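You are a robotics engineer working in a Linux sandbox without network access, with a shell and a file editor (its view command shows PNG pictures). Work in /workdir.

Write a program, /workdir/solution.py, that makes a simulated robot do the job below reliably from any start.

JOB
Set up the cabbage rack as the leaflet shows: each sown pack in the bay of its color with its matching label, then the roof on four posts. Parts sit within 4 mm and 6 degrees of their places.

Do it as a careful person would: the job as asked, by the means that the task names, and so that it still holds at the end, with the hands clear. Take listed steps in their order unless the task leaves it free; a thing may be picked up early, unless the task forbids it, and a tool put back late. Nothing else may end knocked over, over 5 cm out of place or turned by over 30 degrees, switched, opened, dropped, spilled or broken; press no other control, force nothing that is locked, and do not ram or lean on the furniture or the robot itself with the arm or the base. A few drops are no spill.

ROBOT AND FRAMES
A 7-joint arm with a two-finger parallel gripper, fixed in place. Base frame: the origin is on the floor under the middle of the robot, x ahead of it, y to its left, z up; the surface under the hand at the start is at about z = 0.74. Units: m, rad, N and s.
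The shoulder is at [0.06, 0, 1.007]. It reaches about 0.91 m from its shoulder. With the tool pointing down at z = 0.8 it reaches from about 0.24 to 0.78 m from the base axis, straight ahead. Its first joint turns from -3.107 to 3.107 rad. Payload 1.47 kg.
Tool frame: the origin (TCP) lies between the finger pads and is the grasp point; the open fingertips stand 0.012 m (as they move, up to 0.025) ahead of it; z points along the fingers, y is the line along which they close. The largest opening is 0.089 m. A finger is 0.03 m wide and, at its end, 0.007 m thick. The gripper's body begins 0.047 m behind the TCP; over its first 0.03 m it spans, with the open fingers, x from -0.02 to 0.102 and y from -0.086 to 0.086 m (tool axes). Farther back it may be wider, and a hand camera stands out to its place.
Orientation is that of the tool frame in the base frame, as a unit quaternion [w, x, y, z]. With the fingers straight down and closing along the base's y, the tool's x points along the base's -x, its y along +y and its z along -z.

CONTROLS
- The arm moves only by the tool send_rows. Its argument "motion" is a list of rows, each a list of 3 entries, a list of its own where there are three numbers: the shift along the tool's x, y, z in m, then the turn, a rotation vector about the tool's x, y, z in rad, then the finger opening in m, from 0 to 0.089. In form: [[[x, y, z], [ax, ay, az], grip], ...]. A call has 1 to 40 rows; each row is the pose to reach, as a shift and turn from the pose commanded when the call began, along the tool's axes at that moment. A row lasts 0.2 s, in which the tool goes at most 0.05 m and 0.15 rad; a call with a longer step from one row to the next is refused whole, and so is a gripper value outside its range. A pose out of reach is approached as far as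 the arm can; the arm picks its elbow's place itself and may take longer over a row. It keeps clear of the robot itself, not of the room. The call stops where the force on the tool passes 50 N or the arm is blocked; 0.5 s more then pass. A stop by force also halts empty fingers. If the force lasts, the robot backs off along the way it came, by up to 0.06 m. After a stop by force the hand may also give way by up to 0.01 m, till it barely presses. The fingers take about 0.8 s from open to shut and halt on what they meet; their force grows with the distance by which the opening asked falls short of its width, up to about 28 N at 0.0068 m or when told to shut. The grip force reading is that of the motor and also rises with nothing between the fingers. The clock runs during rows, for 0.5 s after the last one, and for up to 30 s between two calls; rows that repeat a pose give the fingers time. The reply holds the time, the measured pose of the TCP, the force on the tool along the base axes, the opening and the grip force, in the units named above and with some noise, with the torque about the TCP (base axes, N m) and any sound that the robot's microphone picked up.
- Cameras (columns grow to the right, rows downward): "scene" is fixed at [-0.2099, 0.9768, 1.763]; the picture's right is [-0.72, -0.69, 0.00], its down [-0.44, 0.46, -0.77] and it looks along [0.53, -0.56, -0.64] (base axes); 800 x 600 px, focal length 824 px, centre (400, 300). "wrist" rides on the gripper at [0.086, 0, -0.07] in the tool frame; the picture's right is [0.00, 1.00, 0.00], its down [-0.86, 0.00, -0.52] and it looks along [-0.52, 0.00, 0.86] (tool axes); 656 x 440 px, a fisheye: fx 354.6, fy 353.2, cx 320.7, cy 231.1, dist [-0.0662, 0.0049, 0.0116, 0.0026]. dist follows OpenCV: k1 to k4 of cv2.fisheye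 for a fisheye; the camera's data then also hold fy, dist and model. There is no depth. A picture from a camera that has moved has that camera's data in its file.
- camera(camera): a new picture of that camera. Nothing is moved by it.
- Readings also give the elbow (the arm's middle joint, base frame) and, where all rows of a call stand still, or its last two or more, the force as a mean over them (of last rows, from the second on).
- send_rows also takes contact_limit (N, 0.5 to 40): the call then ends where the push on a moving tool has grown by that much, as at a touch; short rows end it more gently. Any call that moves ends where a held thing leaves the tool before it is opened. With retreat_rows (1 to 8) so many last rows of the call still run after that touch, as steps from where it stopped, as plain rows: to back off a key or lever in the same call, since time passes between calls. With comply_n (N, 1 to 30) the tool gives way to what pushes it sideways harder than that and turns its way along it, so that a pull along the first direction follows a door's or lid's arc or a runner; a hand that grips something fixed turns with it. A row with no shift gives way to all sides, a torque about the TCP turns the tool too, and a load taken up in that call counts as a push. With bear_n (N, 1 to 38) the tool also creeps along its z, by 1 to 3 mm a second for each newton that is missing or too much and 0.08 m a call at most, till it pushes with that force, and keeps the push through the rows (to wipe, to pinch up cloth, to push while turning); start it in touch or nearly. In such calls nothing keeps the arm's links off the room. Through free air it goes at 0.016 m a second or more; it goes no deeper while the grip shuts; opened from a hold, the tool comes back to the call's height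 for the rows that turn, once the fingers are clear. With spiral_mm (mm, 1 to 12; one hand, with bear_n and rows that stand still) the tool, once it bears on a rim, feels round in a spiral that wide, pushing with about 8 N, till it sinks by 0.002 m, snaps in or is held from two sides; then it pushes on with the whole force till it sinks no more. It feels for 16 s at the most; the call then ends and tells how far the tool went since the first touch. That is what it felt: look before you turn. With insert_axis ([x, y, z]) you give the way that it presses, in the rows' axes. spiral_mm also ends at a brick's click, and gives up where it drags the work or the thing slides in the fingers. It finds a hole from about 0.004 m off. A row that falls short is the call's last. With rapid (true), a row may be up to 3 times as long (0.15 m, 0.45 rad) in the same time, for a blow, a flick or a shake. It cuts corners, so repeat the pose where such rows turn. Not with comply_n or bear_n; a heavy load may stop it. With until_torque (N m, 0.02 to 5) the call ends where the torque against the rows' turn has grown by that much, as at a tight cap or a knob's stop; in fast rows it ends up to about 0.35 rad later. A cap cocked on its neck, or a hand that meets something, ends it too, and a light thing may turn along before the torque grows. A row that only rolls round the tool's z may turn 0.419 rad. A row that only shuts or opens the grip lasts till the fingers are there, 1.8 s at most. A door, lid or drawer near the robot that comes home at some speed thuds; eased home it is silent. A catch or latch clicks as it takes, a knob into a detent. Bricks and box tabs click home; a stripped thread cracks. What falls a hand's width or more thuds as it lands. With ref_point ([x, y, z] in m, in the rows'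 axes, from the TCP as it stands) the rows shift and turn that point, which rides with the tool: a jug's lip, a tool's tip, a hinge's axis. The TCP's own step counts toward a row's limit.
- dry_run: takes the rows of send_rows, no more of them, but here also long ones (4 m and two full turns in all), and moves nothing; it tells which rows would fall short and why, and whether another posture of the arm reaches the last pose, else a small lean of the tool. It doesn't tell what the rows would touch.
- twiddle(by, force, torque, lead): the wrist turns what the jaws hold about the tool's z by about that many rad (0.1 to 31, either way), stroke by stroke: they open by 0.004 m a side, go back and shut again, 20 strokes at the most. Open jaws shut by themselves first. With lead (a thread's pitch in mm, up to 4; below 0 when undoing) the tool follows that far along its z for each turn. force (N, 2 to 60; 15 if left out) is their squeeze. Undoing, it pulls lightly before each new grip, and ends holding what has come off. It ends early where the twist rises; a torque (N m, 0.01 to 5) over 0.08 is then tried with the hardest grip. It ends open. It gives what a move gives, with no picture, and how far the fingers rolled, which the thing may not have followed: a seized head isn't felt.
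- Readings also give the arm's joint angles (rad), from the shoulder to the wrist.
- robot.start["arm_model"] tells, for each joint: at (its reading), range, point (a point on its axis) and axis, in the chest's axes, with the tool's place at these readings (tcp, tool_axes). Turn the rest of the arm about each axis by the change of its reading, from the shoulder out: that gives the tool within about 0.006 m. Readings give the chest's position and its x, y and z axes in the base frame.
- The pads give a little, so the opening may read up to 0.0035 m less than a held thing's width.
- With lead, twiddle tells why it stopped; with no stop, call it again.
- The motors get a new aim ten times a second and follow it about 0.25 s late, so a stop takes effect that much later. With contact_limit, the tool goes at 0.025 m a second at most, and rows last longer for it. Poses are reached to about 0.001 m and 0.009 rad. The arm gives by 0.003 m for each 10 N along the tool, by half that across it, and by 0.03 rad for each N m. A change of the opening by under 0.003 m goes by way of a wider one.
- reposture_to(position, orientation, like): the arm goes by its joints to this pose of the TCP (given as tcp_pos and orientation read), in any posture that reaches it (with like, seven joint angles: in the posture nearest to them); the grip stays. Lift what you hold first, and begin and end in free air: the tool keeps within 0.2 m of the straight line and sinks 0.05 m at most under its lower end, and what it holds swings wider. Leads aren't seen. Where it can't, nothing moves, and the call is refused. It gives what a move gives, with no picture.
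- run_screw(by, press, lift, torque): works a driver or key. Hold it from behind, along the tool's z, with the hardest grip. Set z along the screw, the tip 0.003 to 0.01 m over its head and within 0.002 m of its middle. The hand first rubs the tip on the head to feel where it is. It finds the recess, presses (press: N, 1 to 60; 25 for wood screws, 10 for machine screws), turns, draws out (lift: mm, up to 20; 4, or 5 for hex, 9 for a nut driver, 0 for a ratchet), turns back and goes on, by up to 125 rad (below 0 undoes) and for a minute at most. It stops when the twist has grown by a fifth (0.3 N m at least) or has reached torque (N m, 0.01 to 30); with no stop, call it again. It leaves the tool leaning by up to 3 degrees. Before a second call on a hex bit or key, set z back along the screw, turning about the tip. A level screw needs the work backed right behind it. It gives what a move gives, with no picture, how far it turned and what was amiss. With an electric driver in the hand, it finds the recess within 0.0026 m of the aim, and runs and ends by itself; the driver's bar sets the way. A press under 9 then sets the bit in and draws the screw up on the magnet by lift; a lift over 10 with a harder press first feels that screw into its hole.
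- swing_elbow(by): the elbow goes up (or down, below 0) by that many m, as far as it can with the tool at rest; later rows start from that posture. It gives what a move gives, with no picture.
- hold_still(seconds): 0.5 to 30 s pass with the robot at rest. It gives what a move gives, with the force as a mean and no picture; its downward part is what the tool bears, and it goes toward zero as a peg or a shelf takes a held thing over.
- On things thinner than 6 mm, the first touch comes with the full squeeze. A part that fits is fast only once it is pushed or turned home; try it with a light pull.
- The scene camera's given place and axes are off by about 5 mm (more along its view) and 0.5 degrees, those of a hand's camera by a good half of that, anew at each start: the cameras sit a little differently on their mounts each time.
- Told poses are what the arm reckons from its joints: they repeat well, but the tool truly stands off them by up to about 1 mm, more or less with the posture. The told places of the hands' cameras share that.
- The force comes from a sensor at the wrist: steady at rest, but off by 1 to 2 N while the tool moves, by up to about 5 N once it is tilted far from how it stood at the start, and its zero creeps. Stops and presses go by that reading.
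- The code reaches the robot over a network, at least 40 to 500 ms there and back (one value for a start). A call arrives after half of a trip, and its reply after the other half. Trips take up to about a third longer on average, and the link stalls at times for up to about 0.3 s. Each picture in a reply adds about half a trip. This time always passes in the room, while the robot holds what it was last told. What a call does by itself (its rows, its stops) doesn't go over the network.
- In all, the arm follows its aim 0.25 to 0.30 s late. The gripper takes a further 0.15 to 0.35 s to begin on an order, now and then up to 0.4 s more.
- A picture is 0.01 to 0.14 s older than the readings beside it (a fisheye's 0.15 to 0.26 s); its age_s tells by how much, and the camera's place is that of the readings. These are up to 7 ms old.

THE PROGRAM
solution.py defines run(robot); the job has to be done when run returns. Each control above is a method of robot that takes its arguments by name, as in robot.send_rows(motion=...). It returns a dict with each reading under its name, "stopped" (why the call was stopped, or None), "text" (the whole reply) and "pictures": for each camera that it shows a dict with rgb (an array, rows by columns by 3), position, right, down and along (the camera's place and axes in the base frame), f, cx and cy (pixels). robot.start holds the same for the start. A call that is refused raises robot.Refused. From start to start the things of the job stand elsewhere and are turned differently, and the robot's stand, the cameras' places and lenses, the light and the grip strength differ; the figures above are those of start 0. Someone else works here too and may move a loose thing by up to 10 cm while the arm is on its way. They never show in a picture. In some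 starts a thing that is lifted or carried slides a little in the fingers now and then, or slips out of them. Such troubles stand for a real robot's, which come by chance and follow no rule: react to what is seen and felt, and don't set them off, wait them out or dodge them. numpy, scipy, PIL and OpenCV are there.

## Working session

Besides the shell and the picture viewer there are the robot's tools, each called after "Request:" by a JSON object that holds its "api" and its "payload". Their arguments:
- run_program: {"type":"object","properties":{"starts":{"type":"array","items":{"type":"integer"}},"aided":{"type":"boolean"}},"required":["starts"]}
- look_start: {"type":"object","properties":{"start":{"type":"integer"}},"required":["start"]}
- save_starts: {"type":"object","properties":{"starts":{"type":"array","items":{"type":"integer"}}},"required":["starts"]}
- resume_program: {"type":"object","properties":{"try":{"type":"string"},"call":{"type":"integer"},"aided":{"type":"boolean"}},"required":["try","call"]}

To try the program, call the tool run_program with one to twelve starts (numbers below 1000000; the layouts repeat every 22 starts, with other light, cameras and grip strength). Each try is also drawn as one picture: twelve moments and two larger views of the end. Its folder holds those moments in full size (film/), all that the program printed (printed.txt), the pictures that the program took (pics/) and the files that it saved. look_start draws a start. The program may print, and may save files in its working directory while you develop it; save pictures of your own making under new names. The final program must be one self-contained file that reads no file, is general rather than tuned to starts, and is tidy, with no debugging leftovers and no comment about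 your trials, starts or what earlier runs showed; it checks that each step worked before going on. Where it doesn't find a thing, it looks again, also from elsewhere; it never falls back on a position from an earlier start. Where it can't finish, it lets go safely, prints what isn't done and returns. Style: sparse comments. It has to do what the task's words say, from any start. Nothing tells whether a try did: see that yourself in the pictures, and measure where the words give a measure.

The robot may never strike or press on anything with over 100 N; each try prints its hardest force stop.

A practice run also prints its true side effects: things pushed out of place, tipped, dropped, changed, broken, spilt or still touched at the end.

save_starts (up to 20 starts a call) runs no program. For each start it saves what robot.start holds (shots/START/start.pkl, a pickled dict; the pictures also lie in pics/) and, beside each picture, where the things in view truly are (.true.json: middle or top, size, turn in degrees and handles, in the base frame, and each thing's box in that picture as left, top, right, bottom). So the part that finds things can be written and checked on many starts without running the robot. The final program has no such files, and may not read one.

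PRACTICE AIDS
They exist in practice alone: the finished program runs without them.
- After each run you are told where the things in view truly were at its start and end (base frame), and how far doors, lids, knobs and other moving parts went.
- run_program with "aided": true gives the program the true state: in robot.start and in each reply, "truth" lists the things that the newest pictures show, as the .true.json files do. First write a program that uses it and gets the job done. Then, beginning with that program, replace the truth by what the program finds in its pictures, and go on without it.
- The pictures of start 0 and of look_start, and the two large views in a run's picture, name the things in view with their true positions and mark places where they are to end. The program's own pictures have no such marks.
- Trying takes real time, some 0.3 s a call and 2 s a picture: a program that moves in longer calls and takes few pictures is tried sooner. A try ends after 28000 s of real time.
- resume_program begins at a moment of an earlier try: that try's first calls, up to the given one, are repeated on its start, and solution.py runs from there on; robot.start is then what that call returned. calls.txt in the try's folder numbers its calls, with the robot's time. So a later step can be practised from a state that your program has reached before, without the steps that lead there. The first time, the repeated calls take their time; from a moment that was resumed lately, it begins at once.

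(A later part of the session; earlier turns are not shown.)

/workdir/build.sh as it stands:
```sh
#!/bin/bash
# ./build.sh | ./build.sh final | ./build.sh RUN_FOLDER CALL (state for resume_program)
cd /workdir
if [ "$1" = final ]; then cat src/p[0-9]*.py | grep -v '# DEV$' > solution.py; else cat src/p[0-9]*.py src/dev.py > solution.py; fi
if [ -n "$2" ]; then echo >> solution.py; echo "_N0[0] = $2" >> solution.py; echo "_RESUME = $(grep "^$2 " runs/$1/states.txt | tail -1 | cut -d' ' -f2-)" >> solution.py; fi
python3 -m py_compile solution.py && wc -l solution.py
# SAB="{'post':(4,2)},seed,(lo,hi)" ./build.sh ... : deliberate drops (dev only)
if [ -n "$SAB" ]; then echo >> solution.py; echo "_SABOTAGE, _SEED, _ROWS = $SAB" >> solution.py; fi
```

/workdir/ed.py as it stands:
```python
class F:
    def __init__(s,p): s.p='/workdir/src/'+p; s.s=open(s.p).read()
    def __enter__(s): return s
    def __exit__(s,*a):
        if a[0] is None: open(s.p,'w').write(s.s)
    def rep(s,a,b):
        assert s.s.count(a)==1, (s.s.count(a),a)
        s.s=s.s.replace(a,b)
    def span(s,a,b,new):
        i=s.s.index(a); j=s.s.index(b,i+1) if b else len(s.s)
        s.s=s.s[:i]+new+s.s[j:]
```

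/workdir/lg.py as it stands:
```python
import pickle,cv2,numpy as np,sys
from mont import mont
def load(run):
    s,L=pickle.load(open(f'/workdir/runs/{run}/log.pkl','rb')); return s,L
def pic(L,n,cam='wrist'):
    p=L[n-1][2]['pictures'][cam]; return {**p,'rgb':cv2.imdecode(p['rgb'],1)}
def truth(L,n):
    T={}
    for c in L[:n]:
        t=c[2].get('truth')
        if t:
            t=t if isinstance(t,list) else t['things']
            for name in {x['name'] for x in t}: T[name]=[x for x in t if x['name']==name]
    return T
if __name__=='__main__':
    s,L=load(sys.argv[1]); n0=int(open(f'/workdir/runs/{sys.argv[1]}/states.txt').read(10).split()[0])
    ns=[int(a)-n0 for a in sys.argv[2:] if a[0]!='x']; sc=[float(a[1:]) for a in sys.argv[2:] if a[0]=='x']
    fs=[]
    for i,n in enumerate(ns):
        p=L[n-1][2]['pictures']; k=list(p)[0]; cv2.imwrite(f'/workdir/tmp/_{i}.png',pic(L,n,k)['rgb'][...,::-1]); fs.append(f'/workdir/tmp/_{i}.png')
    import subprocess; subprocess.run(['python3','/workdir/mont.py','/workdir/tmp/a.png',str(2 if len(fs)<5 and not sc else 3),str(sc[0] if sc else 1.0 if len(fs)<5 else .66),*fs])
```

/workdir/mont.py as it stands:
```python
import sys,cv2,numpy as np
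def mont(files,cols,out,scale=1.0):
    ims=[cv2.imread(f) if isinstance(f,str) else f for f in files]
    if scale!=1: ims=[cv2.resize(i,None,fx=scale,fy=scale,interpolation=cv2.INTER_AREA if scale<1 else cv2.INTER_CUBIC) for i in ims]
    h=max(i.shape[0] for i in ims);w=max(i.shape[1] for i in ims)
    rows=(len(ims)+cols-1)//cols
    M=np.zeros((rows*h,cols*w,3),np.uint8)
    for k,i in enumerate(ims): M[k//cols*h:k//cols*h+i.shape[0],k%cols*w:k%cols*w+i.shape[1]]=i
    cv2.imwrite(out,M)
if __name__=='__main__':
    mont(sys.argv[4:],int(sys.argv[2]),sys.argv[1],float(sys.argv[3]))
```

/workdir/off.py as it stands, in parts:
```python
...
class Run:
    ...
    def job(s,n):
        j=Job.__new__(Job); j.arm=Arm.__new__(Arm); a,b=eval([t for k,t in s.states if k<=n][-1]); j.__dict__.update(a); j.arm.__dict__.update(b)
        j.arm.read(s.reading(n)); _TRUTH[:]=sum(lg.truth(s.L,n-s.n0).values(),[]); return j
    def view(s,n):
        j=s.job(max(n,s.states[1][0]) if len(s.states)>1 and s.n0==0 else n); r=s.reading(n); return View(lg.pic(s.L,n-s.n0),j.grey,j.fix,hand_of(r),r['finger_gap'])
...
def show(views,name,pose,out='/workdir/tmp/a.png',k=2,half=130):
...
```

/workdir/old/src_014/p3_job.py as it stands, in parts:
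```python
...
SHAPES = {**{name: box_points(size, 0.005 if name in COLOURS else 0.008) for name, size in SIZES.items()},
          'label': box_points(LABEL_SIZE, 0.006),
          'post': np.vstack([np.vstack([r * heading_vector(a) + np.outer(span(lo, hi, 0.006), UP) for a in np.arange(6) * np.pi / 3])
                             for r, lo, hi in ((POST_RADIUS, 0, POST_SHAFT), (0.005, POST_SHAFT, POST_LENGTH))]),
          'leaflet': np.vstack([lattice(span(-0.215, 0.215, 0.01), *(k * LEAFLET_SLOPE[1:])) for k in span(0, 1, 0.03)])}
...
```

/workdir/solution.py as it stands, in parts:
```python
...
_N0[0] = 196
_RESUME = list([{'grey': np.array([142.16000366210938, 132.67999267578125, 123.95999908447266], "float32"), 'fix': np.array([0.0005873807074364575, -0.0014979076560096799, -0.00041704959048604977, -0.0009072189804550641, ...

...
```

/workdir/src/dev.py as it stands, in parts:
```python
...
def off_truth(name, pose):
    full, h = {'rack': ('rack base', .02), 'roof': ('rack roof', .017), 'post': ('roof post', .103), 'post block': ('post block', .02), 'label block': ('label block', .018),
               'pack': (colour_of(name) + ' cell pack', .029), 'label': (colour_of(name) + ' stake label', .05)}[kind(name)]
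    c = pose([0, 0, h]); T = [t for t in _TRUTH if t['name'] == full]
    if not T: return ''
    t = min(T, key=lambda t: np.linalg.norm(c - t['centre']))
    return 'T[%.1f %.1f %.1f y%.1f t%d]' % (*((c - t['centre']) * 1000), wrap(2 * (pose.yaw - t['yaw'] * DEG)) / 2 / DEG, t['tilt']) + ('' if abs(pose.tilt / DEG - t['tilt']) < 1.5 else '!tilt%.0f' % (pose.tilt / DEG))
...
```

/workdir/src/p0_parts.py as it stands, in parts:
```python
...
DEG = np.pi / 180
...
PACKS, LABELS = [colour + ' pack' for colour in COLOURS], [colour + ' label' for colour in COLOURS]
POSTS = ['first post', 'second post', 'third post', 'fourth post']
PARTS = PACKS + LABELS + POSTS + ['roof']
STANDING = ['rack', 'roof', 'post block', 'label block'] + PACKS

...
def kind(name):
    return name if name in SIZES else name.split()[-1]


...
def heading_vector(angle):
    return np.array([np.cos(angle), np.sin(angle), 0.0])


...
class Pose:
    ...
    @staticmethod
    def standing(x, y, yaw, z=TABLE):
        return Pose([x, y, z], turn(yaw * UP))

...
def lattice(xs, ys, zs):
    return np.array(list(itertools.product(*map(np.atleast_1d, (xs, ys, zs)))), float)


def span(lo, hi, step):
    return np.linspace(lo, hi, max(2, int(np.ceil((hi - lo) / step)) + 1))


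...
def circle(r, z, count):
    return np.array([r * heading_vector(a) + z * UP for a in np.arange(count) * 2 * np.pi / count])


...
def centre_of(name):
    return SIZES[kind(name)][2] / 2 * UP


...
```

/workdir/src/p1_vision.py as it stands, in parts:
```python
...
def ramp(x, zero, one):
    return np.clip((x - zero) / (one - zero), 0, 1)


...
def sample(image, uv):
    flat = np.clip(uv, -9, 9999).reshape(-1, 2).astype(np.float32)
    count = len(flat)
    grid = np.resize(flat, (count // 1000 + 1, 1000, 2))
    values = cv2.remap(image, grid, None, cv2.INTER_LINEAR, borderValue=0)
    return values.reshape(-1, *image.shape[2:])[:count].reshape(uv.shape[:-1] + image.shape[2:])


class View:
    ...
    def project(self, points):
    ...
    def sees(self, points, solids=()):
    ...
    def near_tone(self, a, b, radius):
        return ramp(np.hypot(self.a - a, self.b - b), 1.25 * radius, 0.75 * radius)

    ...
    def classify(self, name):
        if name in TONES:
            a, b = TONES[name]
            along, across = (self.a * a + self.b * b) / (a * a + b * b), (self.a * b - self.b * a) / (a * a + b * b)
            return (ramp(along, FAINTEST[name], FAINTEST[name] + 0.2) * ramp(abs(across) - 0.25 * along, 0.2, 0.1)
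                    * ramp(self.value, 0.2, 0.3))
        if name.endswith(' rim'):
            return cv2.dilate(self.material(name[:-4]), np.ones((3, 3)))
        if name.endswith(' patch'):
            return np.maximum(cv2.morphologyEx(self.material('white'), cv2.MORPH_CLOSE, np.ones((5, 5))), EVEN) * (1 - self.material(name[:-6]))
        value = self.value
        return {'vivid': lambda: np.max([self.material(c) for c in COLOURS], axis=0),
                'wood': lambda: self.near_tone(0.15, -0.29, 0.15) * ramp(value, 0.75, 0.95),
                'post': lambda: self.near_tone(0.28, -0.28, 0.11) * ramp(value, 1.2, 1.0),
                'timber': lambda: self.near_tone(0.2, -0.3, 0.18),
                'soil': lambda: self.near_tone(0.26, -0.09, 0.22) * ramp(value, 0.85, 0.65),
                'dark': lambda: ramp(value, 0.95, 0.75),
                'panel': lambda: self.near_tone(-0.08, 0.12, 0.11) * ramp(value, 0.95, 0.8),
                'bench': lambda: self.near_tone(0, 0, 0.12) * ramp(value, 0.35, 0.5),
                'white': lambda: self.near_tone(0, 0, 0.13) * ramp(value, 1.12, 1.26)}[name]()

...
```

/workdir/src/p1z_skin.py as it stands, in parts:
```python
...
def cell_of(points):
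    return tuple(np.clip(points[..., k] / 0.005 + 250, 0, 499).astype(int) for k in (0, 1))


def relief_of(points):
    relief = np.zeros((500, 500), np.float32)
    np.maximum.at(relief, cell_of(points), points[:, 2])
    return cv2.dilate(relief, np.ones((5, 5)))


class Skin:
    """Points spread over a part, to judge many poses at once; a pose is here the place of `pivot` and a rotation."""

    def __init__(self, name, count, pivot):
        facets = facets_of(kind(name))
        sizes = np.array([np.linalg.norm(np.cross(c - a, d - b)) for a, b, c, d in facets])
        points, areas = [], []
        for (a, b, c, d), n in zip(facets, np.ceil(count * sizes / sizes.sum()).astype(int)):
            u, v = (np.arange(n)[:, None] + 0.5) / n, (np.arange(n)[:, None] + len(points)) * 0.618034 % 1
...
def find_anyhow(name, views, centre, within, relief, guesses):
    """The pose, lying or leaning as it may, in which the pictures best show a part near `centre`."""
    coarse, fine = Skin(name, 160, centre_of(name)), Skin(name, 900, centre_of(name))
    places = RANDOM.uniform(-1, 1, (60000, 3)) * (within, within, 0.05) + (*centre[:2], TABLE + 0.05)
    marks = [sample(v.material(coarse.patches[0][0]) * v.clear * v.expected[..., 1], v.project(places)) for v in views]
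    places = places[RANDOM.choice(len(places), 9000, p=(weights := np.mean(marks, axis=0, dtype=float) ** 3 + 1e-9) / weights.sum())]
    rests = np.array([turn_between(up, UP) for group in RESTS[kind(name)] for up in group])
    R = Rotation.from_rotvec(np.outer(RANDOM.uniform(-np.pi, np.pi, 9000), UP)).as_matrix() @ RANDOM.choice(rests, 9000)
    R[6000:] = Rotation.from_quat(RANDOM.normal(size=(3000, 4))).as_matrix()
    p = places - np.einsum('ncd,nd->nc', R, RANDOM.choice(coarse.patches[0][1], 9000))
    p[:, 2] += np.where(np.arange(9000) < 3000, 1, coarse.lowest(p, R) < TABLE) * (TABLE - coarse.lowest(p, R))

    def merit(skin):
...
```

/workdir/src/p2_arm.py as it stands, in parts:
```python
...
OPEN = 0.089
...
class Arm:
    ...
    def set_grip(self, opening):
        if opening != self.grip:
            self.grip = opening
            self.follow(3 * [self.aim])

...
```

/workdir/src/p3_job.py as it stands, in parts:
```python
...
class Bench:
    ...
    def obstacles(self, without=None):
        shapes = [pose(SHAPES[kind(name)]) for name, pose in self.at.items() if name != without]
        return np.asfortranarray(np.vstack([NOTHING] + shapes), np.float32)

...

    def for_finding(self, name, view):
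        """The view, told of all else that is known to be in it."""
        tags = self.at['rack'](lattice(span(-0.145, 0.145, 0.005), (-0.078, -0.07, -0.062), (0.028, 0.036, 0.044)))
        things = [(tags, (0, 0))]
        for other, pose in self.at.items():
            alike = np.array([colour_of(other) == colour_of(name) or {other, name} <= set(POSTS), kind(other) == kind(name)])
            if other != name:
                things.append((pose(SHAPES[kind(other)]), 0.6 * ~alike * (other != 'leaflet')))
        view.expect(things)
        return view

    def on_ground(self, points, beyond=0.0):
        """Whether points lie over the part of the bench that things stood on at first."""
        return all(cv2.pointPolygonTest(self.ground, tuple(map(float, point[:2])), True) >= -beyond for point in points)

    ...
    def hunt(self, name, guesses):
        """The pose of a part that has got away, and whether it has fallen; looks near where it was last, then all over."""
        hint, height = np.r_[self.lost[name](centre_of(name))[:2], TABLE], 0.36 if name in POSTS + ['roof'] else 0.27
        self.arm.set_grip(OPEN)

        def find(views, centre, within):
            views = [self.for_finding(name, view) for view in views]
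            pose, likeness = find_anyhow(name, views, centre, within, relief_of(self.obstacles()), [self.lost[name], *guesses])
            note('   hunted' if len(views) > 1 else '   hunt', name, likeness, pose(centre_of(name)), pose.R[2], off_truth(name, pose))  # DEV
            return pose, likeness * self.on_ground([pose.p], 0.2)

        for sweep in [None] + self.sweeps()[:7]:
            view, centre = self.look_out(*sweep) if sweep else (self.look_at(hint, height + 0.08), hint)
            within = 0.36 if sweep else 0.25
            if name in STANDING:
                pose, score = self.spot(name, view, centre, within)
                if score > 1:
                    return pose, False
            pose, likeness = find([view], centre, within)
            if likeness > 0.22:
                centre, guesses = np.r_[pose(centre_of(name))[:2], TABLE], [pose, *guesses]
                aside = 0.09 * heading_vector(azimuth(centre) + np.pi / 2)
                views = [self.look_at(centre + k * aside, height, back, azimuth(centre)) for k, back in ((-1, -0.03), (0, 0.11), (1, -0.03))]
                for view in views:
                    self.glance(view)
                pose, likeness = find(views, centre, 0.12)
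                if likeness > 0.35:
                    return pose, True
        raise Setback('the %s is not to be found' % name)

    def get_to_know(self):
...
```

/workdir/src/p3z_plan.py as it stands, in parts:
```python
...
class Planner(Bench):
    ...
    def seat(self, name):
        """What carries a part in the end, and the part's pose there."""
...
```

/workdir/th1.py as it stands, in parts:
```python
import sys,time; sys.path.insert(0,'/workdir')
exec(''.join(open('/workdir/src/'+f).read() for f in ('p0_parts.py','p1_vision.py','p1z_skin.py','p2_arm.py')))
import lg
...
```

View /workdir/tmp/a.png

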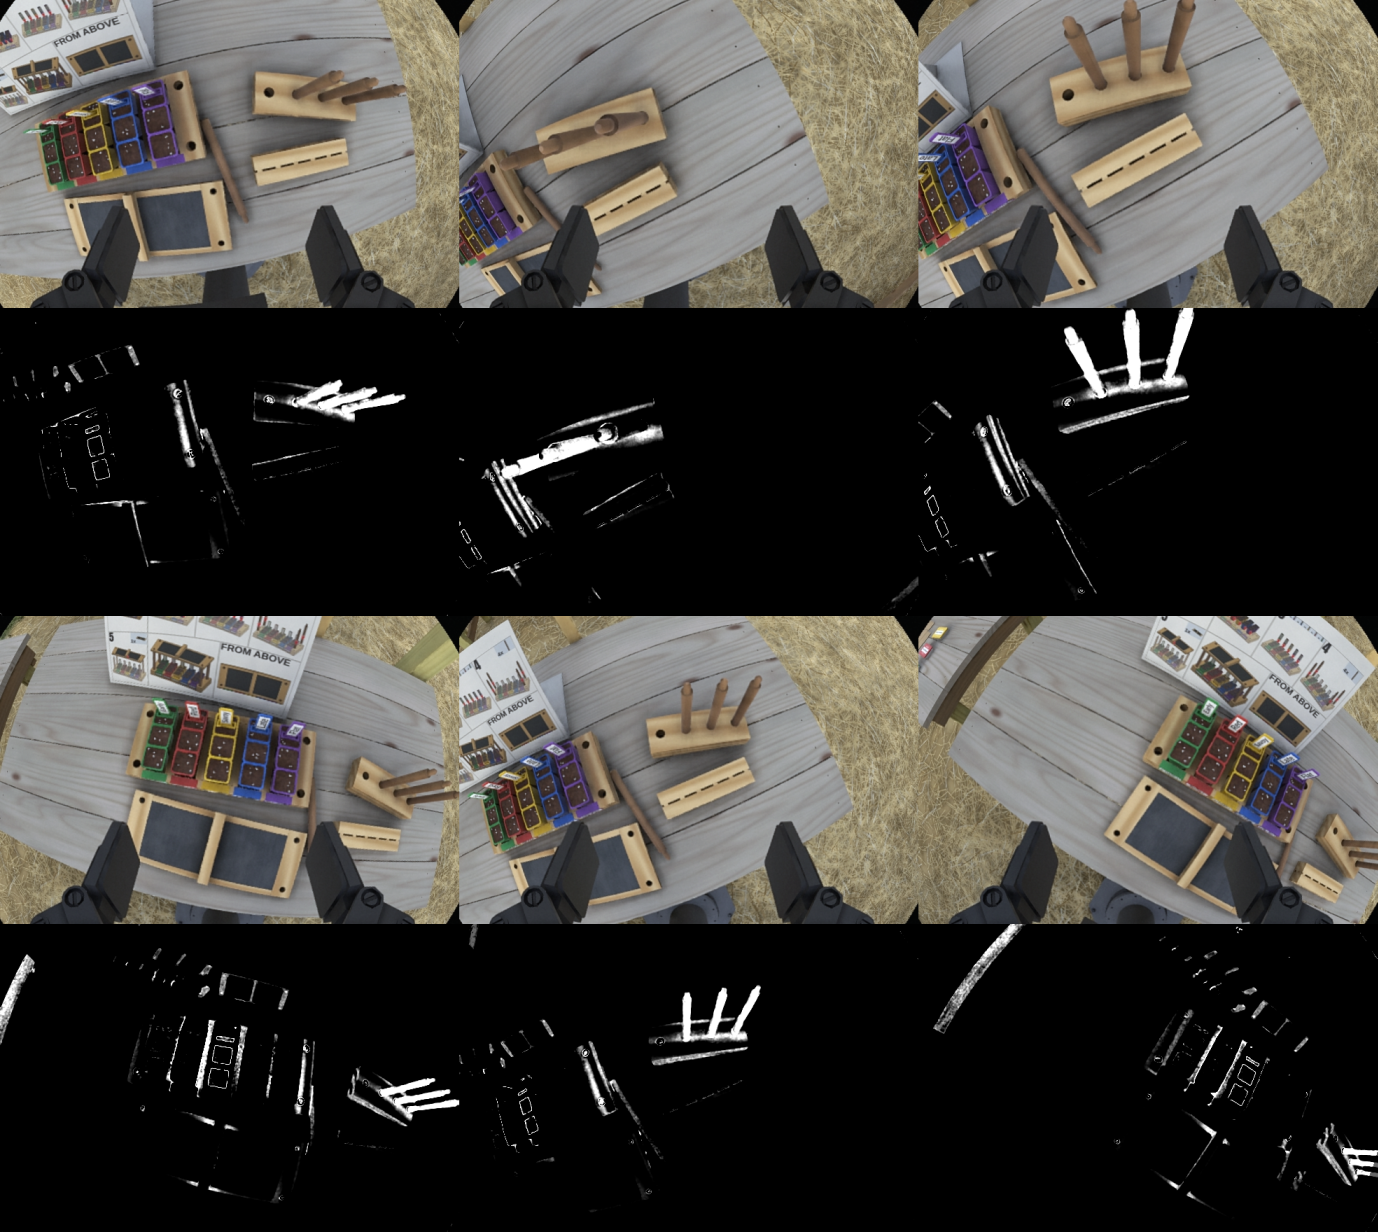

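```bash
cd /workdir && cat > tt.py <<'E'
from off import *
def st(tag,v,pts):
    ok=v.sees(pts); uv=v.project(pts[ok])
    if ok.sum()<5: return
    q=[np.percentile(sample(m,uv),[10,50,90]) for m in (v.a,v.b,v.value)]
    print('%-28s'%tag,*['%s[%.2f %.2f %.2f]'%(n,*x) for n,x in zip('abv',q)])
R=Run('020_start19')
print([t for t in lg.truth(R.L,30)['roof post'] if t['tilt']>45])
for n in (213,217,225):
    v=R.view(n); j=R.job(n); c=np.array([.498,-.103,.748]); d=heading_vector(10*DEG)
    st('lying %d'%n,v,c+np.outer(span(-.07,.04,.002),d))
    st('standing',v,j.at['third post'](lattice(0,0,span(.06,.17,.002))))
    st('rack end',v,j.at['rack'](lattice((.15,.16,.168),span(-.035,.035,.004),.04)))
    st('block top',v,j.at['post block'](lattice(span(-.085,.085,.004),(-.027,.027),.04)))
    st('bench shade',v,c+np.outer(span(-.07,.04,.002),d)+[0,-.016,-.008])
    st('soil',v,j.at['purple pack'](lattice(span(-.01,.01,.002),span(-.01,.01,.002),.056)))
for rn,n in (('019_start15',340),('019_start12',288),('019_start9',351),('019_start0',243),('019_start2',269)):
    R=Run(rn); v=R.view(n); j=R.job(n+1)
    for p in POSTS:
        if p in j.at and j.on.get(p,('',))[0]=='rack' or p not in j.at:
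            pass
    T=lg.truth(R.L,n)['roof post']; t=min(T,key=lambda t:np.linalg.norm(v.camera.p[:2]-t['centre'][:2])); c=np.array(t['centre'])
    st(rn+' top',v,c+circle(.0065,.082,20)); st(rn+' tip',v,c+circle(.002,.1,20))
    t=max(T,key=lambda t:np.linalg.norm(v.camera.p[:2]-t['centre'][:2])*v.sees(np.array([t['centre']]))[0]); st(rn+' side',v,np.array(t['centre'])+lattice(0,0,span(-.04,.04,.002)))
    st('  rack end',v,j.at['rack'](lattice((-.168,-.16,.16,.168),span(-.025,.025,.004),.04)))
E
python3 tt.py
```

```text
[{'name': 'roof post', 'centre': [0.498, -0.103, 0.748], 'size': [0.016, 0.016, 0.206], 'yaw': 100.0, 'tilt': 90, 'foot_top_z': [0.737, 0.759]}]
lying 213                    a[0.19 0.20 0.20] b[-0.19 -0.18 -0.16] v[0.76 0.80 0.86]
standing                     a[0.22 0.24 0.24] b[-0.27 -0.26 -0.24] v[0.59 0.62 0.65]
rack end                     a[0.13 0.14 0.20] b[-0.25 -0.23 -0.22] v[0.80 1.05 1.11]
block top                    a[0.11 0.13 0.21] b[-0.28 -0.25 -0.23] v[0.77 1.22 1.26]
bench shade                  a[0.00 0.01 0.03] b[-0.02 0.00 0.01] v[0.59 0.65 0.70]
soil                         a[0.23 0.26 0.28] b[-0.11 -0.09 -0.06] v[0.40 0.43 0.47]
lying 217                    a[0.19 0.20 0.21] b[-0.18 -0.17 -0.16] v[0.69 0.72 0.77]
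standing                     a[0.24 0.25 0.25] b[-0.28 -0.27 -0.27] v[0.73 0.77 0.79]
rack end                     a[0.13 0.14 0.20] b[-0.26 -0.24 -0.22] v[0.84 1.03 1.10]
block top                    a[0.11 0.13 0.23] b[-0.30 -0.26 -0.24] v[0.76 1.19 1.25]
bench shade                  a[0.00 0.01 0.03] b[-0.01 0.00 0.02] v[0.63 0.69 0.74]
soil                         a[0.23 0.26 0.28] b[-0.11 -0.09 -0.07] v[0.41 0.43 0.47]
lying 225                    a[0.19 0.20 0.21] b[-0.19 -0.17 -0.16] v[0.73 0.76 0.82]
standing                     a[0.24 0.24 0.25] b[-0.29 -0.27 -0.26] v[0.74 0.78 0.80]
rack end                     a[0.13 0.14 0.20] b[-0.25 -0.24 -0.22] v[0.81 1.02 1.09]
block top                    a[0.11 0.13 0.20] b[-0.29 -0.26 -0.24] v[0.82 1.19 1.23]
bench shade                  a[0.00 0.01 0.02] b[-0.02 0.00 0.01] v[0.60 0.67 0.72]
soil                         a[0.23 0.25 0.27] b[-0.11 -0.09 -0.07] v[0.41 0.43 0.48]
019_start15 top              a[0.03 0.15 0.17] b[-0.14 -0.11 -0.00] v[0.53 0.66 0.86]
019_start15 tip              a[0.10 0.17 0.21] b[-0.16 -0.14 -0.08] v[0.70 0.79 0.85]
019_start15 side             a[-0.28 -0.04 0.08] b[-0.33 -0.05 -0.01] v[0.49 0.93 1.11]
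  rack end                   a[-0.35 0.11 0.15] b[-0.41 -0.25 -0.21] v[0.53 0.94 1.07]
019_start12 top              a[0.18 0.20 0.21] b[-0.19 -0.16 -0.13] v[0.51 0.57 0.84]
019_start12 tip              a[0.19 0.20 0.22] b[-0.22 -0.20 -0.15] v[0.76 0.84 0.86]
019_start12 side             a[0.20 0.21 0.23] b[-0.25 -0.24 -0.23] v[0.46 0.54 0.66]
  rack end                   a[-0.10 0.12 0.19] b[-0.34 -0.24 -0.14] v[0.37 0.84 1.08]
019_start9 top               a[0.18 0.19 0.20] b[-0.22 -0.19 -0.16] v[0.47 0.57 0.84]
019_start9 tip               a[0.19 0.20 0.21] b[-0.21 -0.18 -0.15] v[0.67 0.79 0.89]
019_start9 side              a[-0.26 -0.01 0.23] b[-0.34 -0.24 -0.01] v[0.61 0.90 1.24]
  rack end                   a[-0.29 0.12 0.15] b[-0.42 -0.27 -0.23] v[0.46 0.96 1.09]
019_start0 top               a[0.17 0.19 0.22] b[-0.17 -0.16 -0.14] v[0.53 0.61 0.79]
019_start0 tip               a[0.18 0.19 0.21] b[-0.22 -0.17 -0.14] v[0.65 0.74 0.78]
019_start0 side              a[0.23 0.24 0.25] b[-0.27 -0.26 -0.25] v[0.68 0.75 0.77]
  rack end                   a[0.09 0.16 0.29] b[-0.30 -0.05 0.27] v[0.45 0.97 1.04]
019_start2 top               a[0.15 0.19 0.21] b[-0.20 -0.18 -0.16] v[0.57 0.65 0.99]
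019_start2 tip               a[0.18 0.19 0.21] b[-0.24 -0.21 -0.18] v[0.90 0.93 1.05]
019_start2 side              a[0.08 0.24 0.26] b[-0.28 -0.26 0.17] v[0.74 0.79 1.03]
  rack end                   a[0.11 0.18 0.33] b[-0.32 -0.09 0.27] v[0.40 0.93 1.00]
```

```bash
cd /workdir && cat > e1.py <<'E'
from ed import F
with F('p1_vision.py') as f:
    f.rep("""'post': lambda: self.near_tone(0.28, -0.28, 0.11) * ramp(value, 1.2, 1.0),""",
"""'post': lambda: np.maximum(self.near_tone(0.28, -0.28, 0.11) * ramp(value, 1.2, 1.0),
                                           self.near_tone(0.215, -0.185, 0.06) * ramp(value, 1.15, 1.0) * ramp(value, 0.35, 0.45)),""")
with F('p1z_skin.py') as f:
    f.span("def relief_of","class Skin","""def relief_of(points, ground):
    \"\"\"A height map of things, which is below 0 well outside the outline `ground`.\"\"\"
    relief = np.full((500, 500), -1, np.float32)
    hull = np.int32(cell_of(ground)[::-1]).transpose(1, 2, 0)
    cv2.polylines(cv2.fillConvexPoly(relief, hull, 0), [hull], True, 0, 70)
    np.maximum.at(relief, cell_of(points), points[:, 2])
    return cv2.dilate(relief, np.ones((5, 5)))


""")
    f.rep("    marks = [sample(v.material","    places = places[relief[cell_of(places)] >= 0]\n    marks = [sample(v.material")
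with F('p3_job.py') as f:
    f.rep("def for_finding(self, name, view):","def for_finding(self, name, view, decoys=()):")
    f.rep("things = [(tags, (0, 0))]","things = [(points, (0, 0)) for points in (tags, *decoys)]")
    f.rep("0.6 * ~alike","0.5 * ~alike")
    f.rep("        self.arm.set_grip(OPEN)\n\n        def find","        self.arm.set_grip(OPEN)\n        decoys = []\n\n        def find")
    f.rep("""            views = [self.for_finding(name, view) for view in views]
            pose, likeness = find_anyhow(name, views, centre, within, relief_of(self.obstacles()), [self.lost[name], *guesses])
""","""            views, relief = [self.for_finding(name, view, decoys) for view in views], relief_of(self.obstacles(), self.ground)
            pose, likeness = find_anyhow(name, views, centre, within, relief, [self.lost[name], *guesses])
""")
    f.rep("            return pose, likeness * self.on_ground([pose.p], 0.2)\n","            return pose, likeness\n")
    f.rep("""                    return pose, True
""","""                    return pose, True
                decoys.append(guesses.pop(0)(SHAPES[kind(name)]))
""")
    f.span("    def on_ground","    def tag",'''    def on_ground(self, points):
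        """Whether points lie over the part of the bench that things stood on at first."""
        return all(cv2.pointPolygonTest(self.ground, tuple(map(float, point[:2])), False) >= 0 for point in points)

''')
E
python3 e1.py && cat > th4.py <<'E'
from off import *
# hunts on recorded pictures: run name calls,calls ...
R=Run(sys.argv[1]); name=sys.argv[2]; ims=[]
for a in sys.argv[3:]:
    calls=list(map(int,a.split(','))); j=R.job(calls[-1]); j.held=None; j.at.pop(name,None)
    vs=[j.for_finding(name,R.view(n)) for n in calls]
    c=np.mean([v.camera.p for v in vs],axis=0); t0=time.process_time()
    pose,l=find_anyhow(name,vs,c,.14 if len(calls)>1 else .33,relief_of(j.obstacles(),j.ground),[j.seat(name)[1]])
    print(calls,'%.2f'%l,np.round(pose(centre_of(name)),3),np.round(pose.R[:,2],2),off_truth(name,pose),'%.1fs'%(time.process_time()-t0))
    ims.append(show(vs[:1],name,pose,None,2,110))
ims+=[0*ims[0]]*(-len(ims)%3); cv2.imwrite('tmp/a.png',np.vstack([np.hstack(ims[k:k+3]) for k in range(0,len(ims),3)]))
E
python3 th4.py 020_start19 'first post' 213 217 221 225 233 237 239 250 287 258,260,262 215,217,219; python3 th4.py 019_start2 roof 311 313,315,317
```

```text
[213] 0.62 [ 0.5   -0.101  0.748] [-0.98 -0.19 -0.  ] T[1.9 1.9 -0.3 y0.7 t90] 1.3s
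[217] 0.63 [ 0.499 -0.101  0.748] [-0.98 -0.19  0.  ] T[1.4 2.2 0.0 y0.9 t90] 1.2s
[221] 0.58 [ 0.565 -0.082  0.765] [ 0.98  0.2  -0.1 ] T[66.8 20.7 16.6 y1.9 t90]!tilt96 1.3s
[225] 0.63 [ 0.498 -0.1    0.748] [-0.98 -0.18  0.  ] T[-0.4 2.9 -0.3 y0.4 t90] 1.1s
[233] 0.40 [ 0.459 -0.103  0.748] [ 1.    0.07 -0.  ] T[-39.4 0.3 -0.3 y-6.1 t90] 1.3s
[237] 0.01 [0.634 0.158 0.748] [ 0.96  0.29 -0.  ] T[135.9 261.4 -0.3 y7.0 t90] 1.1s
[239] 0.62 [ 0.5   -0.101  0.748] [-0.98 -0.21 -0.  ] T[2.3 1.9 -0.3 y2.1 t90] 1.4s
[250] 0.66 [ 0.5   -0.1    0.748] [-0.98 -0.17  0.  ] T[2.2 2.8 0.0 y-0.0 t90] 1.3s
[287] 0.64 [ 0.501 -0.1    0.748] [-0.98 -0.18 -0.  ] T[2.5 2.7 -0.3 y0.3 t90] 1.5s
[258, 260, 262] 0.70 [ 0.501 -0.1    0.748] [-0.98 -0.18 -0.  ] T[3.4 2.5 -0.3 y0.4 t90] 3.3s
[215, 217, 219] 0.30 [ 0.486 -0.137  0.835] [ 0.45 -0.26  0.85] T[-11.8 -34.1 87.2 y-29.9 t90]!tilt31 3.5s
[311] 0.88 [0.403 0.15  0.746] [-0.  0.  1.] T[0.2 0.1 0.0 y0.1 t0] 0.7s
[313, 315, 317] 0.89 [0.403 0.151 0.746] [-0. -0.  1.] T[0.1 0.8 0.0 y0.5 t0] 2.4s
```

```bash
cd /workdir && SAB="{'post':(4,3),'roof':(1,1)},1,(5,26)" ./build.sh 019_start19 196
```

```text
2087 solution.py
```

Request:
{"api": "resume_program", "payload": {"try": "019_start19", "call": 196, "aided": true}}

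```text
start 19: the program ran to its end; ended at 1244 s after 264 calls; force stops 0; side effects: none; picture: runs/021_start19/film.png
truly, at the start (base frame, m): rack base middle [0.612, 0.099, 0.76], turned -90.0 degrees; green cell pack middle [0.61, 0.408, 0.769], turned -97.0 degrees; green stake label middle [0.493, -0.27, 0.796], turned -91.0 degrees; red cell pack middle [0.452, 0.329, 0.769], turned 74.0 degrees; red stake label middle [0.494, -0.174, 0.796], turned -91.0 degrees; yellow cell pack middle [0.593, 0.54, 0.769], turned 114.0 degrees; yellow stake label middle [0.492, -0.302, 0.796], turned -91.0 degrees; blue cell pack middle [0.597, 0.342, 0.769], turned 91.0 degrees; blue stake label middle [0.491, -0.206, 0.796], turned -91.0 degrees; purple cell pack middle [0.414, 0.505, 0.769], turned 11.0 degrees; purple stake label middle [0.491, -0.238, 0.796], turned -91.0 degrees; roof post middle [0.619, -0.201, 0.849], turned -104.0 degrees; roof post middle [0.607, -0.247, 0.849], turned -104.0 degrees; roof post middle [0.596, -0.294, 0.849], turned -104.0 degrees; roof post middle [0.584, -0.34, 0.849], turned -104.0 degrees; rack roof middle [0.431, 0.087, 0.757], turned -94.0 degrees
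truly, at the end (base frame, m): rack base middle [0.612, 0.099, 0.76], turned -90.0 degrees; green cell pack middle [0.613, 0.214, 0.779], turned -90.0 degrees; green stake label middle [0.656, 0.212, 0.822], turned 90.0 degrees; red cell pack middle [0.613, 0.157, 0.779], turned -91.0 degrees; red stake label middle [0.657, 0.156, 0.822], turned -91.0 degrees; yellow cell pack middle [0.611, 0.099, 0.779], turned -89.0 degrees; yellow stake label middle [0.654, 0.1, 0.822], turned -90.0 degrees; blue cell pack middle [0.612, 0.04, 0.779], turned -90.0 degrees; blue stake label middle [0.655, 0.04, 0.822], turned -90.0 degrees; purple cell pack middle [0.612, -0.015, 0.779], turned -90.0 degrees; purple stake label middle [0.656, -0.014, 0.822], turned -90.0 degrees; roof post middle [0.664, 0.254, 0.853], turned -117.0 degrees; roof post middle [0.666, -0.061, 0.853], turned -79.0 degrees; roof post middle [0.612, -0.118, 0.781], turned -2.0 degrees; roof post middle [0.591, -0.11, 0.781], turned -65.0 degrees; rack roof middle [0.431, 0.087, 0.757], turned -94.0 degrees
Not done: third post, fourth post, roof (the fourth post cannot be got at).
```

```bash
cd /workdir; grep -vE "measure|seated .* True" runs/021_start19/notes.txt | cut -c1-200 | head -120
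```

```text
196 0s DROPS {'post': [21, None, 15, 19], 'roof': [18]}
196 0s STEP prepare post
198 482s STEP pick ['first post', 'second post', 'third post', 'fourth post']
198 482s    plan first post 0 0.004 [-1.79 -3.1 164] [-44 16 -0] 0.016 False
204 496s    gripped first post 0.016 [-0.1 -0.1 0] [0.76 -0.135 0.503]
205 498s STEP carry
205 498s SABOTAGE row 13 of 24
207 505s    STOP sabotage [0.582 0.156 1.04] [0.638 0.255 1.01] [-0.1 0.2 -0.2] 0 [0.038 0.014 0.276 1.9 -0.079 0.953 0.251]
207 505s SETBACK the arm was stopped on its way
208 506s LOST first post [0.585 0.156 0.874]
210 508s STEP find_again first post
213 514s    hunt first post 0.85 [0.59 0.174 0.82] [-0 1 0] T[-0.3 2.7 4.1 y-0.0 t90]
219 524s    hunted first post 0.901 [0.59 0.171 0.814] [-0.259 -0.966 0] T[-0.1 0.3 -2.1 y0.2 t90]
219 524s STEP pick ['first post', 'second post', 'third post', 'fourth post']
219 524s    plan first post 0 0.004 [-6.95 -25.9 158] [91.2 -28 -0] 0.016 True
222 535s    confirm first post 0.471 [-5.1 3.48 0] T[-2.3 3.8 -2.1 y-1.4 t90]
227 546s    gripped first post 0.0157 [0.2 0.5 1.2] [0.305 0.264 -3.92]
228 548s STEP carry
231 558s    held post 0.725 [-0.223 -0.355 -0.12] T[0.7 0.7 2.6 y71.8 t0]
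231 558s    searched rack 0.161 [46.7 58 -0.0003]
233 563s STEP carry
236 570s    held post 0.75 [-0.142 0.4 -0.05] T[0.9 0.6 2.2 y70.9 t0]
236 570s    searched rack 0.17 [46.3 58.4 -0.0003]
242 583s    lowered [1.68 1.33 2.7] [-0.3 0.1 0.6] 0.0157
246 593s    reposture [0.326 0.11 0.065 1.42 -0.002 1.61 0]
248 596s STEP pick ['second post', 'third post', 'fourth post']
248 596s    plan second post 0 0.004 [-1.79 -3.1 164] [-44 16 -0] 0.016 False
254 611s    gripped second post 0.016 [-0.4 0.2 -0.2] [0.387 -0.407 0.603]
255 614s STEP carry
258 618s    held post 0.612 [0.38 0.302 0.0026] T[0.6 0.7 0.4 y-0.2 t0]
264 632s    lowered [0.334 -0.593 0.307] [-0.4 0.1 0.5] 0.016
268 640s STEP pick ['third post', 'fourth post']
268 640s    plan third post 0 0.004 [-1.79 -3.1 164] [-44 16 -0] 0.016 False
274 655s    gripped third post 0.016 [-0.4 0.2 0.1] [-0.446 0.036 0.503]
275 658s STEP carry
275 658s SABOTAGE row 7 of 28
276 661s    SOUND ['thud']
277 663s    STOP sabotage [0.555 -0.127 1.04] [0.536 0.255 1.01] [-0.7 0.1 -0.2] 0 [-0.023 -0.099 -0.197 2.03 -0.103 0.944 0.276]
277 663s SETBACK the arm was stopped on its way
278 664s LOST third post [0.558 -0.129 0.874]
280 666s STEP find_again third post
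283 671s    hunt third post 0.786 [0.603 -0.105 0.812] [-0.494 -0.581 0.647] T[-6.0 -6.4 25.2 y38.7 t67]!tilt50
289 682s    hunted third post 0.809 [0.61 -0.0959 0.787] [-0.264 -0.878 0.4] T[1.4 3.1 -0.0 y14.8 t67]
289 682s STEP pick ['third post', 'fourth post']
289 682s    plan fourth post 0 0.004 [-0.927 -3.46 164] [-28.9 16 0] 0.016 False
295 701s    gripped fourth post 0.016 [-0.3 0.1 0] [-0.217 -0.0529 -0.597]
296 704s STEP carry
296 704s SABOTAGE row 11 of 29
297 708s    SOUND ['thud']
298 710s    STOP sabotage [0.563 -0.0371 1.04] [0.536 0.255 1.01] [-0.6 -0.1 0.1] 0 [-0.003 -0.126 -0.073 2.06 0.01 0.929 -0.058]
298 710s SETBACK the arm was stopped on its way
299 711s LOST fourth post [0.567 -0.0366 0.875]
301 713s STEP find_again fourth post
304 718s    hunt fourth post 0.798 [0.596 -0.0944 0.779] [0.518 0.796 0.315] T[2.6 2.6 -8.4 y79.1 t67]!tilt72
310 729s    hunted fourth post 0.788 [0.594 -0.0942 0.788] [0.449 0.798 0.402] T[1.1 2.8 1.0 y81.5 t67]
310 729s STEP pick ['fourth post', 'third post']
310 729s    drag fourth post [0.594 -0.0942 0.824] [-10 -0 0] [-0.039 -0.0225 0]
313 752s    confirm fourth post 0.379 [-1.25 1.89 0] T[3.6 2.8 1.0 y78.9 t67]
315 760s    STOP None [0.555 -0.117 0.811] [0.556 -0.117 0.823] [-0.6 0.3 -0.1] 0 [-0.206 0.347 -0.026 2.08 0.016 0.719 -0.068]
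316 762s STEP find_again fourth post
319 767s    hunt fourth post 0.748 [0.589 -0.0952 0.767] [-0.259 -0.966 -0] T[2.8 7.8 -18.3 y-86.0 t68]!tilt90
325 778s    hunted fourth post 0.653 [0.587 -0.101 0.784] [0.894 -0.253 0.369] T[0.5 1.9 -0.7 y39.4 t68]
325 778s STEP pick ['fourth post', 'third post']
325 778s    drag fourth post [0.585 -0.107 0.819] [-10.9 0 15] [-0.039 -0.0225 0]
328 801s    confirm fourth post 0.576 [0.0124 0.889 0] T[2.1 1.7 -0.7 y38.2 t68]
330 808s    STOP None [0.547 -0.127 0.805] [0.547 -0.13 0.818] [-0.3 0.3 -0.2] 0 [-0.419 0.37 0.08 2.07 0.337 0.771 -0.401]
331 810s STEP find_again fourth post
334 815s    hunt fourth post 0.793 [0.593 -0.105 0.748] [0.966 0.259 0] T[2.5 3.2 -34.3 y41.9 t70]!tilt90
340 825s    hunted fourth post 0.668 [0.593 -0.104 0.777] [0.855 0.456 -0.248] T[3.2 4.0 -5.3 y17.0 t70]!tilt104
340 825s STEP pick ['third post', 'fourth post']
340 825s    drag third post [0.613 -0.102 0.822] [20.1 0 15] [0.039 -0.0225 0]
343 848s    confirm third post 0.678 [2.57 -6.67 0] T[8.2 10.0 6.0 y7.5 t71]!tilt66
345 855s    STOP None [0.651 -0.121 0.811] [0.652 -0.124 0.822] [-0.2 0.5 0] 0 [-0.461 0.757 0.253 1.42 0.047 1.14 -0.635]
346 857s STEP find_again third post
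349 863s    hunt third post 0.806 [0.617 -0.109 0.766] [-0.259 0.966 0] T[4.5 9.2 -14.9 y-25.5 t71]!tilt90
355 874s    hunted third post 0.821 [0.612 -0.119 0.778] [0.949 -0.133 -0.288] T[-0.4 -1.0 -2.5 y38.4 t71]!tilt107
355 874s STEP pick ['fourth post', 'third post']
355 874s    drag fourth post [0.593 -0.104 0.81] [-11 -0 0] [-0.039 -0.0225 0]
358 894s    confirm fourth post 0.692 [-6.62 4.23 0] T[-0.4 6.6 -5.3 y9.8 t70]!tilt104
360 900s    STOP None [0.554 -0.126 0.806] [0.555 -0.127 0.818] [-0.4 0.6 0.1] 0 [-0.623 0.393 0.389 2.06 -0.223 0.73 0.101]
361 902s STEP find_again fourth post
364 908s    hunt fourth post 0.82 [0.592 -0.107 0.767] [-0.24 -0.942 -0.236] T[1.3 3.4 -13.8 y29.8 t70]!tilt104
370 918s    hunted fourth post 0.69 [0.593 -0.106 0.782] [-0.832 -0.437 0.343] T[1.5 3.8 0.9 y66.4 t70]
370 918s STEP pick ['fourth post', 'third post']
370 918s    drag fourth post [0.582 -0.122 0.809] [-13.1 -0 0] [-0.039 -0.0225 0]
373 939s    confirm fourth post 0.513 [-2.97 0.853 0] T[0.5 3.4 0.9 y65.0 t70]
375 946s    STOP None [0.543 -0.145 0.799] [0.543 -0.145 0.81] [-0.4 0.6 0.2] 0 [-0.819 0.415 0.543 2.09 -0.319 0.709 0.164]
376 948s STEP find_again fourth post
379 954s    hunt fourth post 0.757 [0.592 -0.107 0.768] [0.467 -0.85 -0.245] T[0.6 1.7 -13.4 y38.3 t70]!tilt104
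385 964s    hunted fourth post 0.709 [0.592 -0.108 0.782] [-0.5 0.793 0.348] T[0.7 1.3 0.9 y17.6 t70]
385 964s STEP pick ['fourth post', 'third post']
387 972s    reposture [-0.038 0.115 0.016 1.41 -0.002 1.61 0]
387 972s    drag fourth post [0.571 -0.139 0.802] [-15.2 -0 0] [-0.039 -0.0225 0]
390 991s    confirm fourth post 0.457 [-0.492 -0.113 0] T[-0.2 1.5 0.9 y17.9 t70]
392 998s    STOP None [0.531 -0.162 0.791] [0.532 -0.162 0.802] [0.2 0.4 0.3] 0 [-0.227 0.361 -0.106 2.13 0.063 0.649 -0.108]
393 1000s STEP find_again fourth post
396 1006s    hunt fourth post 0.771 [0.591 -0.109 0.768] [0.263 0.936 -0.233] T[-0.5 1.0 -12.8 y24.7 t70]!tilt103
402 1016s    hunted fourth post 0.715 [0.591 -0.108 0.782] [0.502 -0.792 0.348] T[0.3 1.7 1.0 y15.6 t70]
402 1016s STEP pick ['fourth post', 'third post']
402 1016s    drag fourth post [0.595 -0.116 0.82] [-11.5 20 15] [-0.039 -0.0225 0]
405 1037s    confirm fourth post 0.519 [-1.77 -0.318 0] T[-0.7 0.8 1.0 y15.0 t70]
407 1044s    STOP None [0.56 -0.136 0.804] [0.555 -0.139 0.817] [-0.2 0.2 0.4] 0 [-0.459 0.298 0.166 2.28 0.799 0.342 -0.838]
408 1046s STEP find_again fourth post
411 1052s    hunt fourth post 0.783 [0.593 -0.105 0.768] [0.807 0.54 -0.24] T[2.3 5.0 -13.3 y8.5 t70]!tilt104
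417 1062s    hunted fourth post 0.715 [0.591 -0.109 0.779] [0.503 -0.802 0.323] T[0.2 1.3 -1.6 y16.5 t70]
417 1062s STEP pick ['fourth post', 'third post']
417 1062s    drag fourth post [0.616 -0.0802 0.831] [-38 20 -0] [-0.039 -0.0225 0]
420 1083s    confirm fourth post 0.61 [-0.336 2.74 0] T[0.7 3.5 -1.6 y16.0 t70]
422 1090s    STOP None [0.58 -0.105 0.823] [0.577 -0.103 0.832] [-0.2 0.6 0.4] 0 [-0.398 0.279 0.206 2.25 -0.606 0.365 0.993]
423 1092s STEP find_again fourth post
426 1097s    hunt fourth post 0.798 [0.594 -0.105 0.769] [0.234 -0.942 -0.242] T[2.9 4.9 -12.0 y32.5 t70]!tilt104
432 1107s    hunted fourth post 0.694 [0.591 -0.109 0.78] [0.507 -0.795 0.333] T[0.1 1.2 -0.6 y17.1 t70]
432 1107s STEP pick ['fourth post', 'third post']
432 1107s    drag fourth post [0.61 -0.0695 0.832] [52 20 -15] [-0.039 -0.0225 0]
435 1130s    confirm fourth post 0.397 [-1.94 3.36 0] T[-0.1 3.4 -0.6 y15.9 t70]
437 1137s    STOP None [0.576 -0.0909 0.82] [0.571 -0.0922 0.83] [-0.5 -0.2 0.6] 0 [-0.778 0.298 0.586 2.36 0.291 0.148 -1.43]
438 1139s STEP find_again fourth post
441 1145s    hunt fourth post 0.794 [0.592 -0.108 0.767] [0.26 -0.936 -0.237] T[0.6 2.4 -13.7 y34.8 t70]!tilt104
447 1156s    hunted fourth post 0.697 [0.591 -0.108 0.781] [0.455 -0.824 0.337] T[0.2 1.6 -0.0 y20.5 t70]
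447 1156s STEP pick ['fourth post', 'third post']
```

```bash
cd /workdir && python3 lg.py 021_start19 213 283 287 304 308 447 x.66
```

```text
(no output)
```

View /workdir/tmp/a.png

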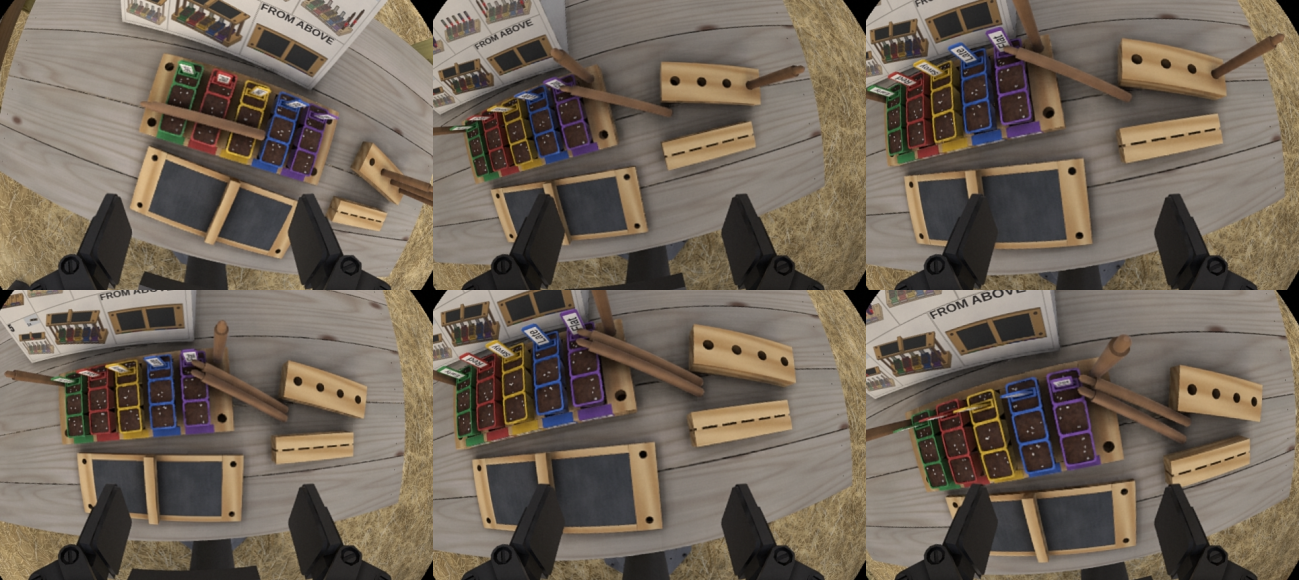

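```bash
cd /workdir && grep -hE "rss|cpu" runs/019_*/notes.txt runs/021*/notes.txt | paste - -; grep -hE "rss|cpu" runs/018_*/notes.txt | paste - -; ls -l --time-style=full-iso runs/019_start*/notes.txt | cut -c30-; free -m; cat /sys/fs/cgroup/memory.max /sys/fs/cgroup/memory.peak 2>/dev/null; nproc
```

```text
346 680s rss 330 real 981	346 680s cpu 20.7
504 956s rss 539 real 1.37e+03	504 956s cpu 119
513 976s rss 565 real 1.36e+03	513 976s cpu 97.6
338 804s rss 320 real 1.1e+03	338 804s cpu 30.1
343 669s rss 363 real 989	343 669s cpu 35.5
514 1022s rss 561 real 1.51e+03	514 1022s cpu 97.7
460 1244s rss 414 real 1.01e+03	460 1244s cpu 240
304 638s rss 399 real 1.01e+03	304 638s cpu 64.5
493 929s rss 415 real 1.5e+03	493 929s cpu 108
363 640s rss 389 real 1.1e+03	363 640s cpu 73.8
220 378s rss 312 real 659	220 378s cpu 26.4
421 888s rss 450 real 1.39e+03	421 888s cpu 101
279 533s rss 373 real 877	279 533s cpu 51
1 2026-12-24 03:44:26.460490980 +0000 runs/019_start0/notes.txt
5 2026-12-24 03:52:04.985467742 +0000 runs/019_start12/notes.txt
6 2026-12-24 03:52:09.045255506 +0000 runs/019_start15/notes.txt
5 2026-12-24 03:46:19.425728098 +0000 runs/019_start19/notes.txt
6 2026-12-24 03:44:26.606223454 +0000 runs/019_start2/notes.txt
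6 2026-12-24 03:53:11.166899319 +0000 runs/019_start9/notes.txt
               total        used        free      shared  buff/cache   available
Mem:            3984         324        3531          13         360        3660
Swap:              0           0           0
2
```

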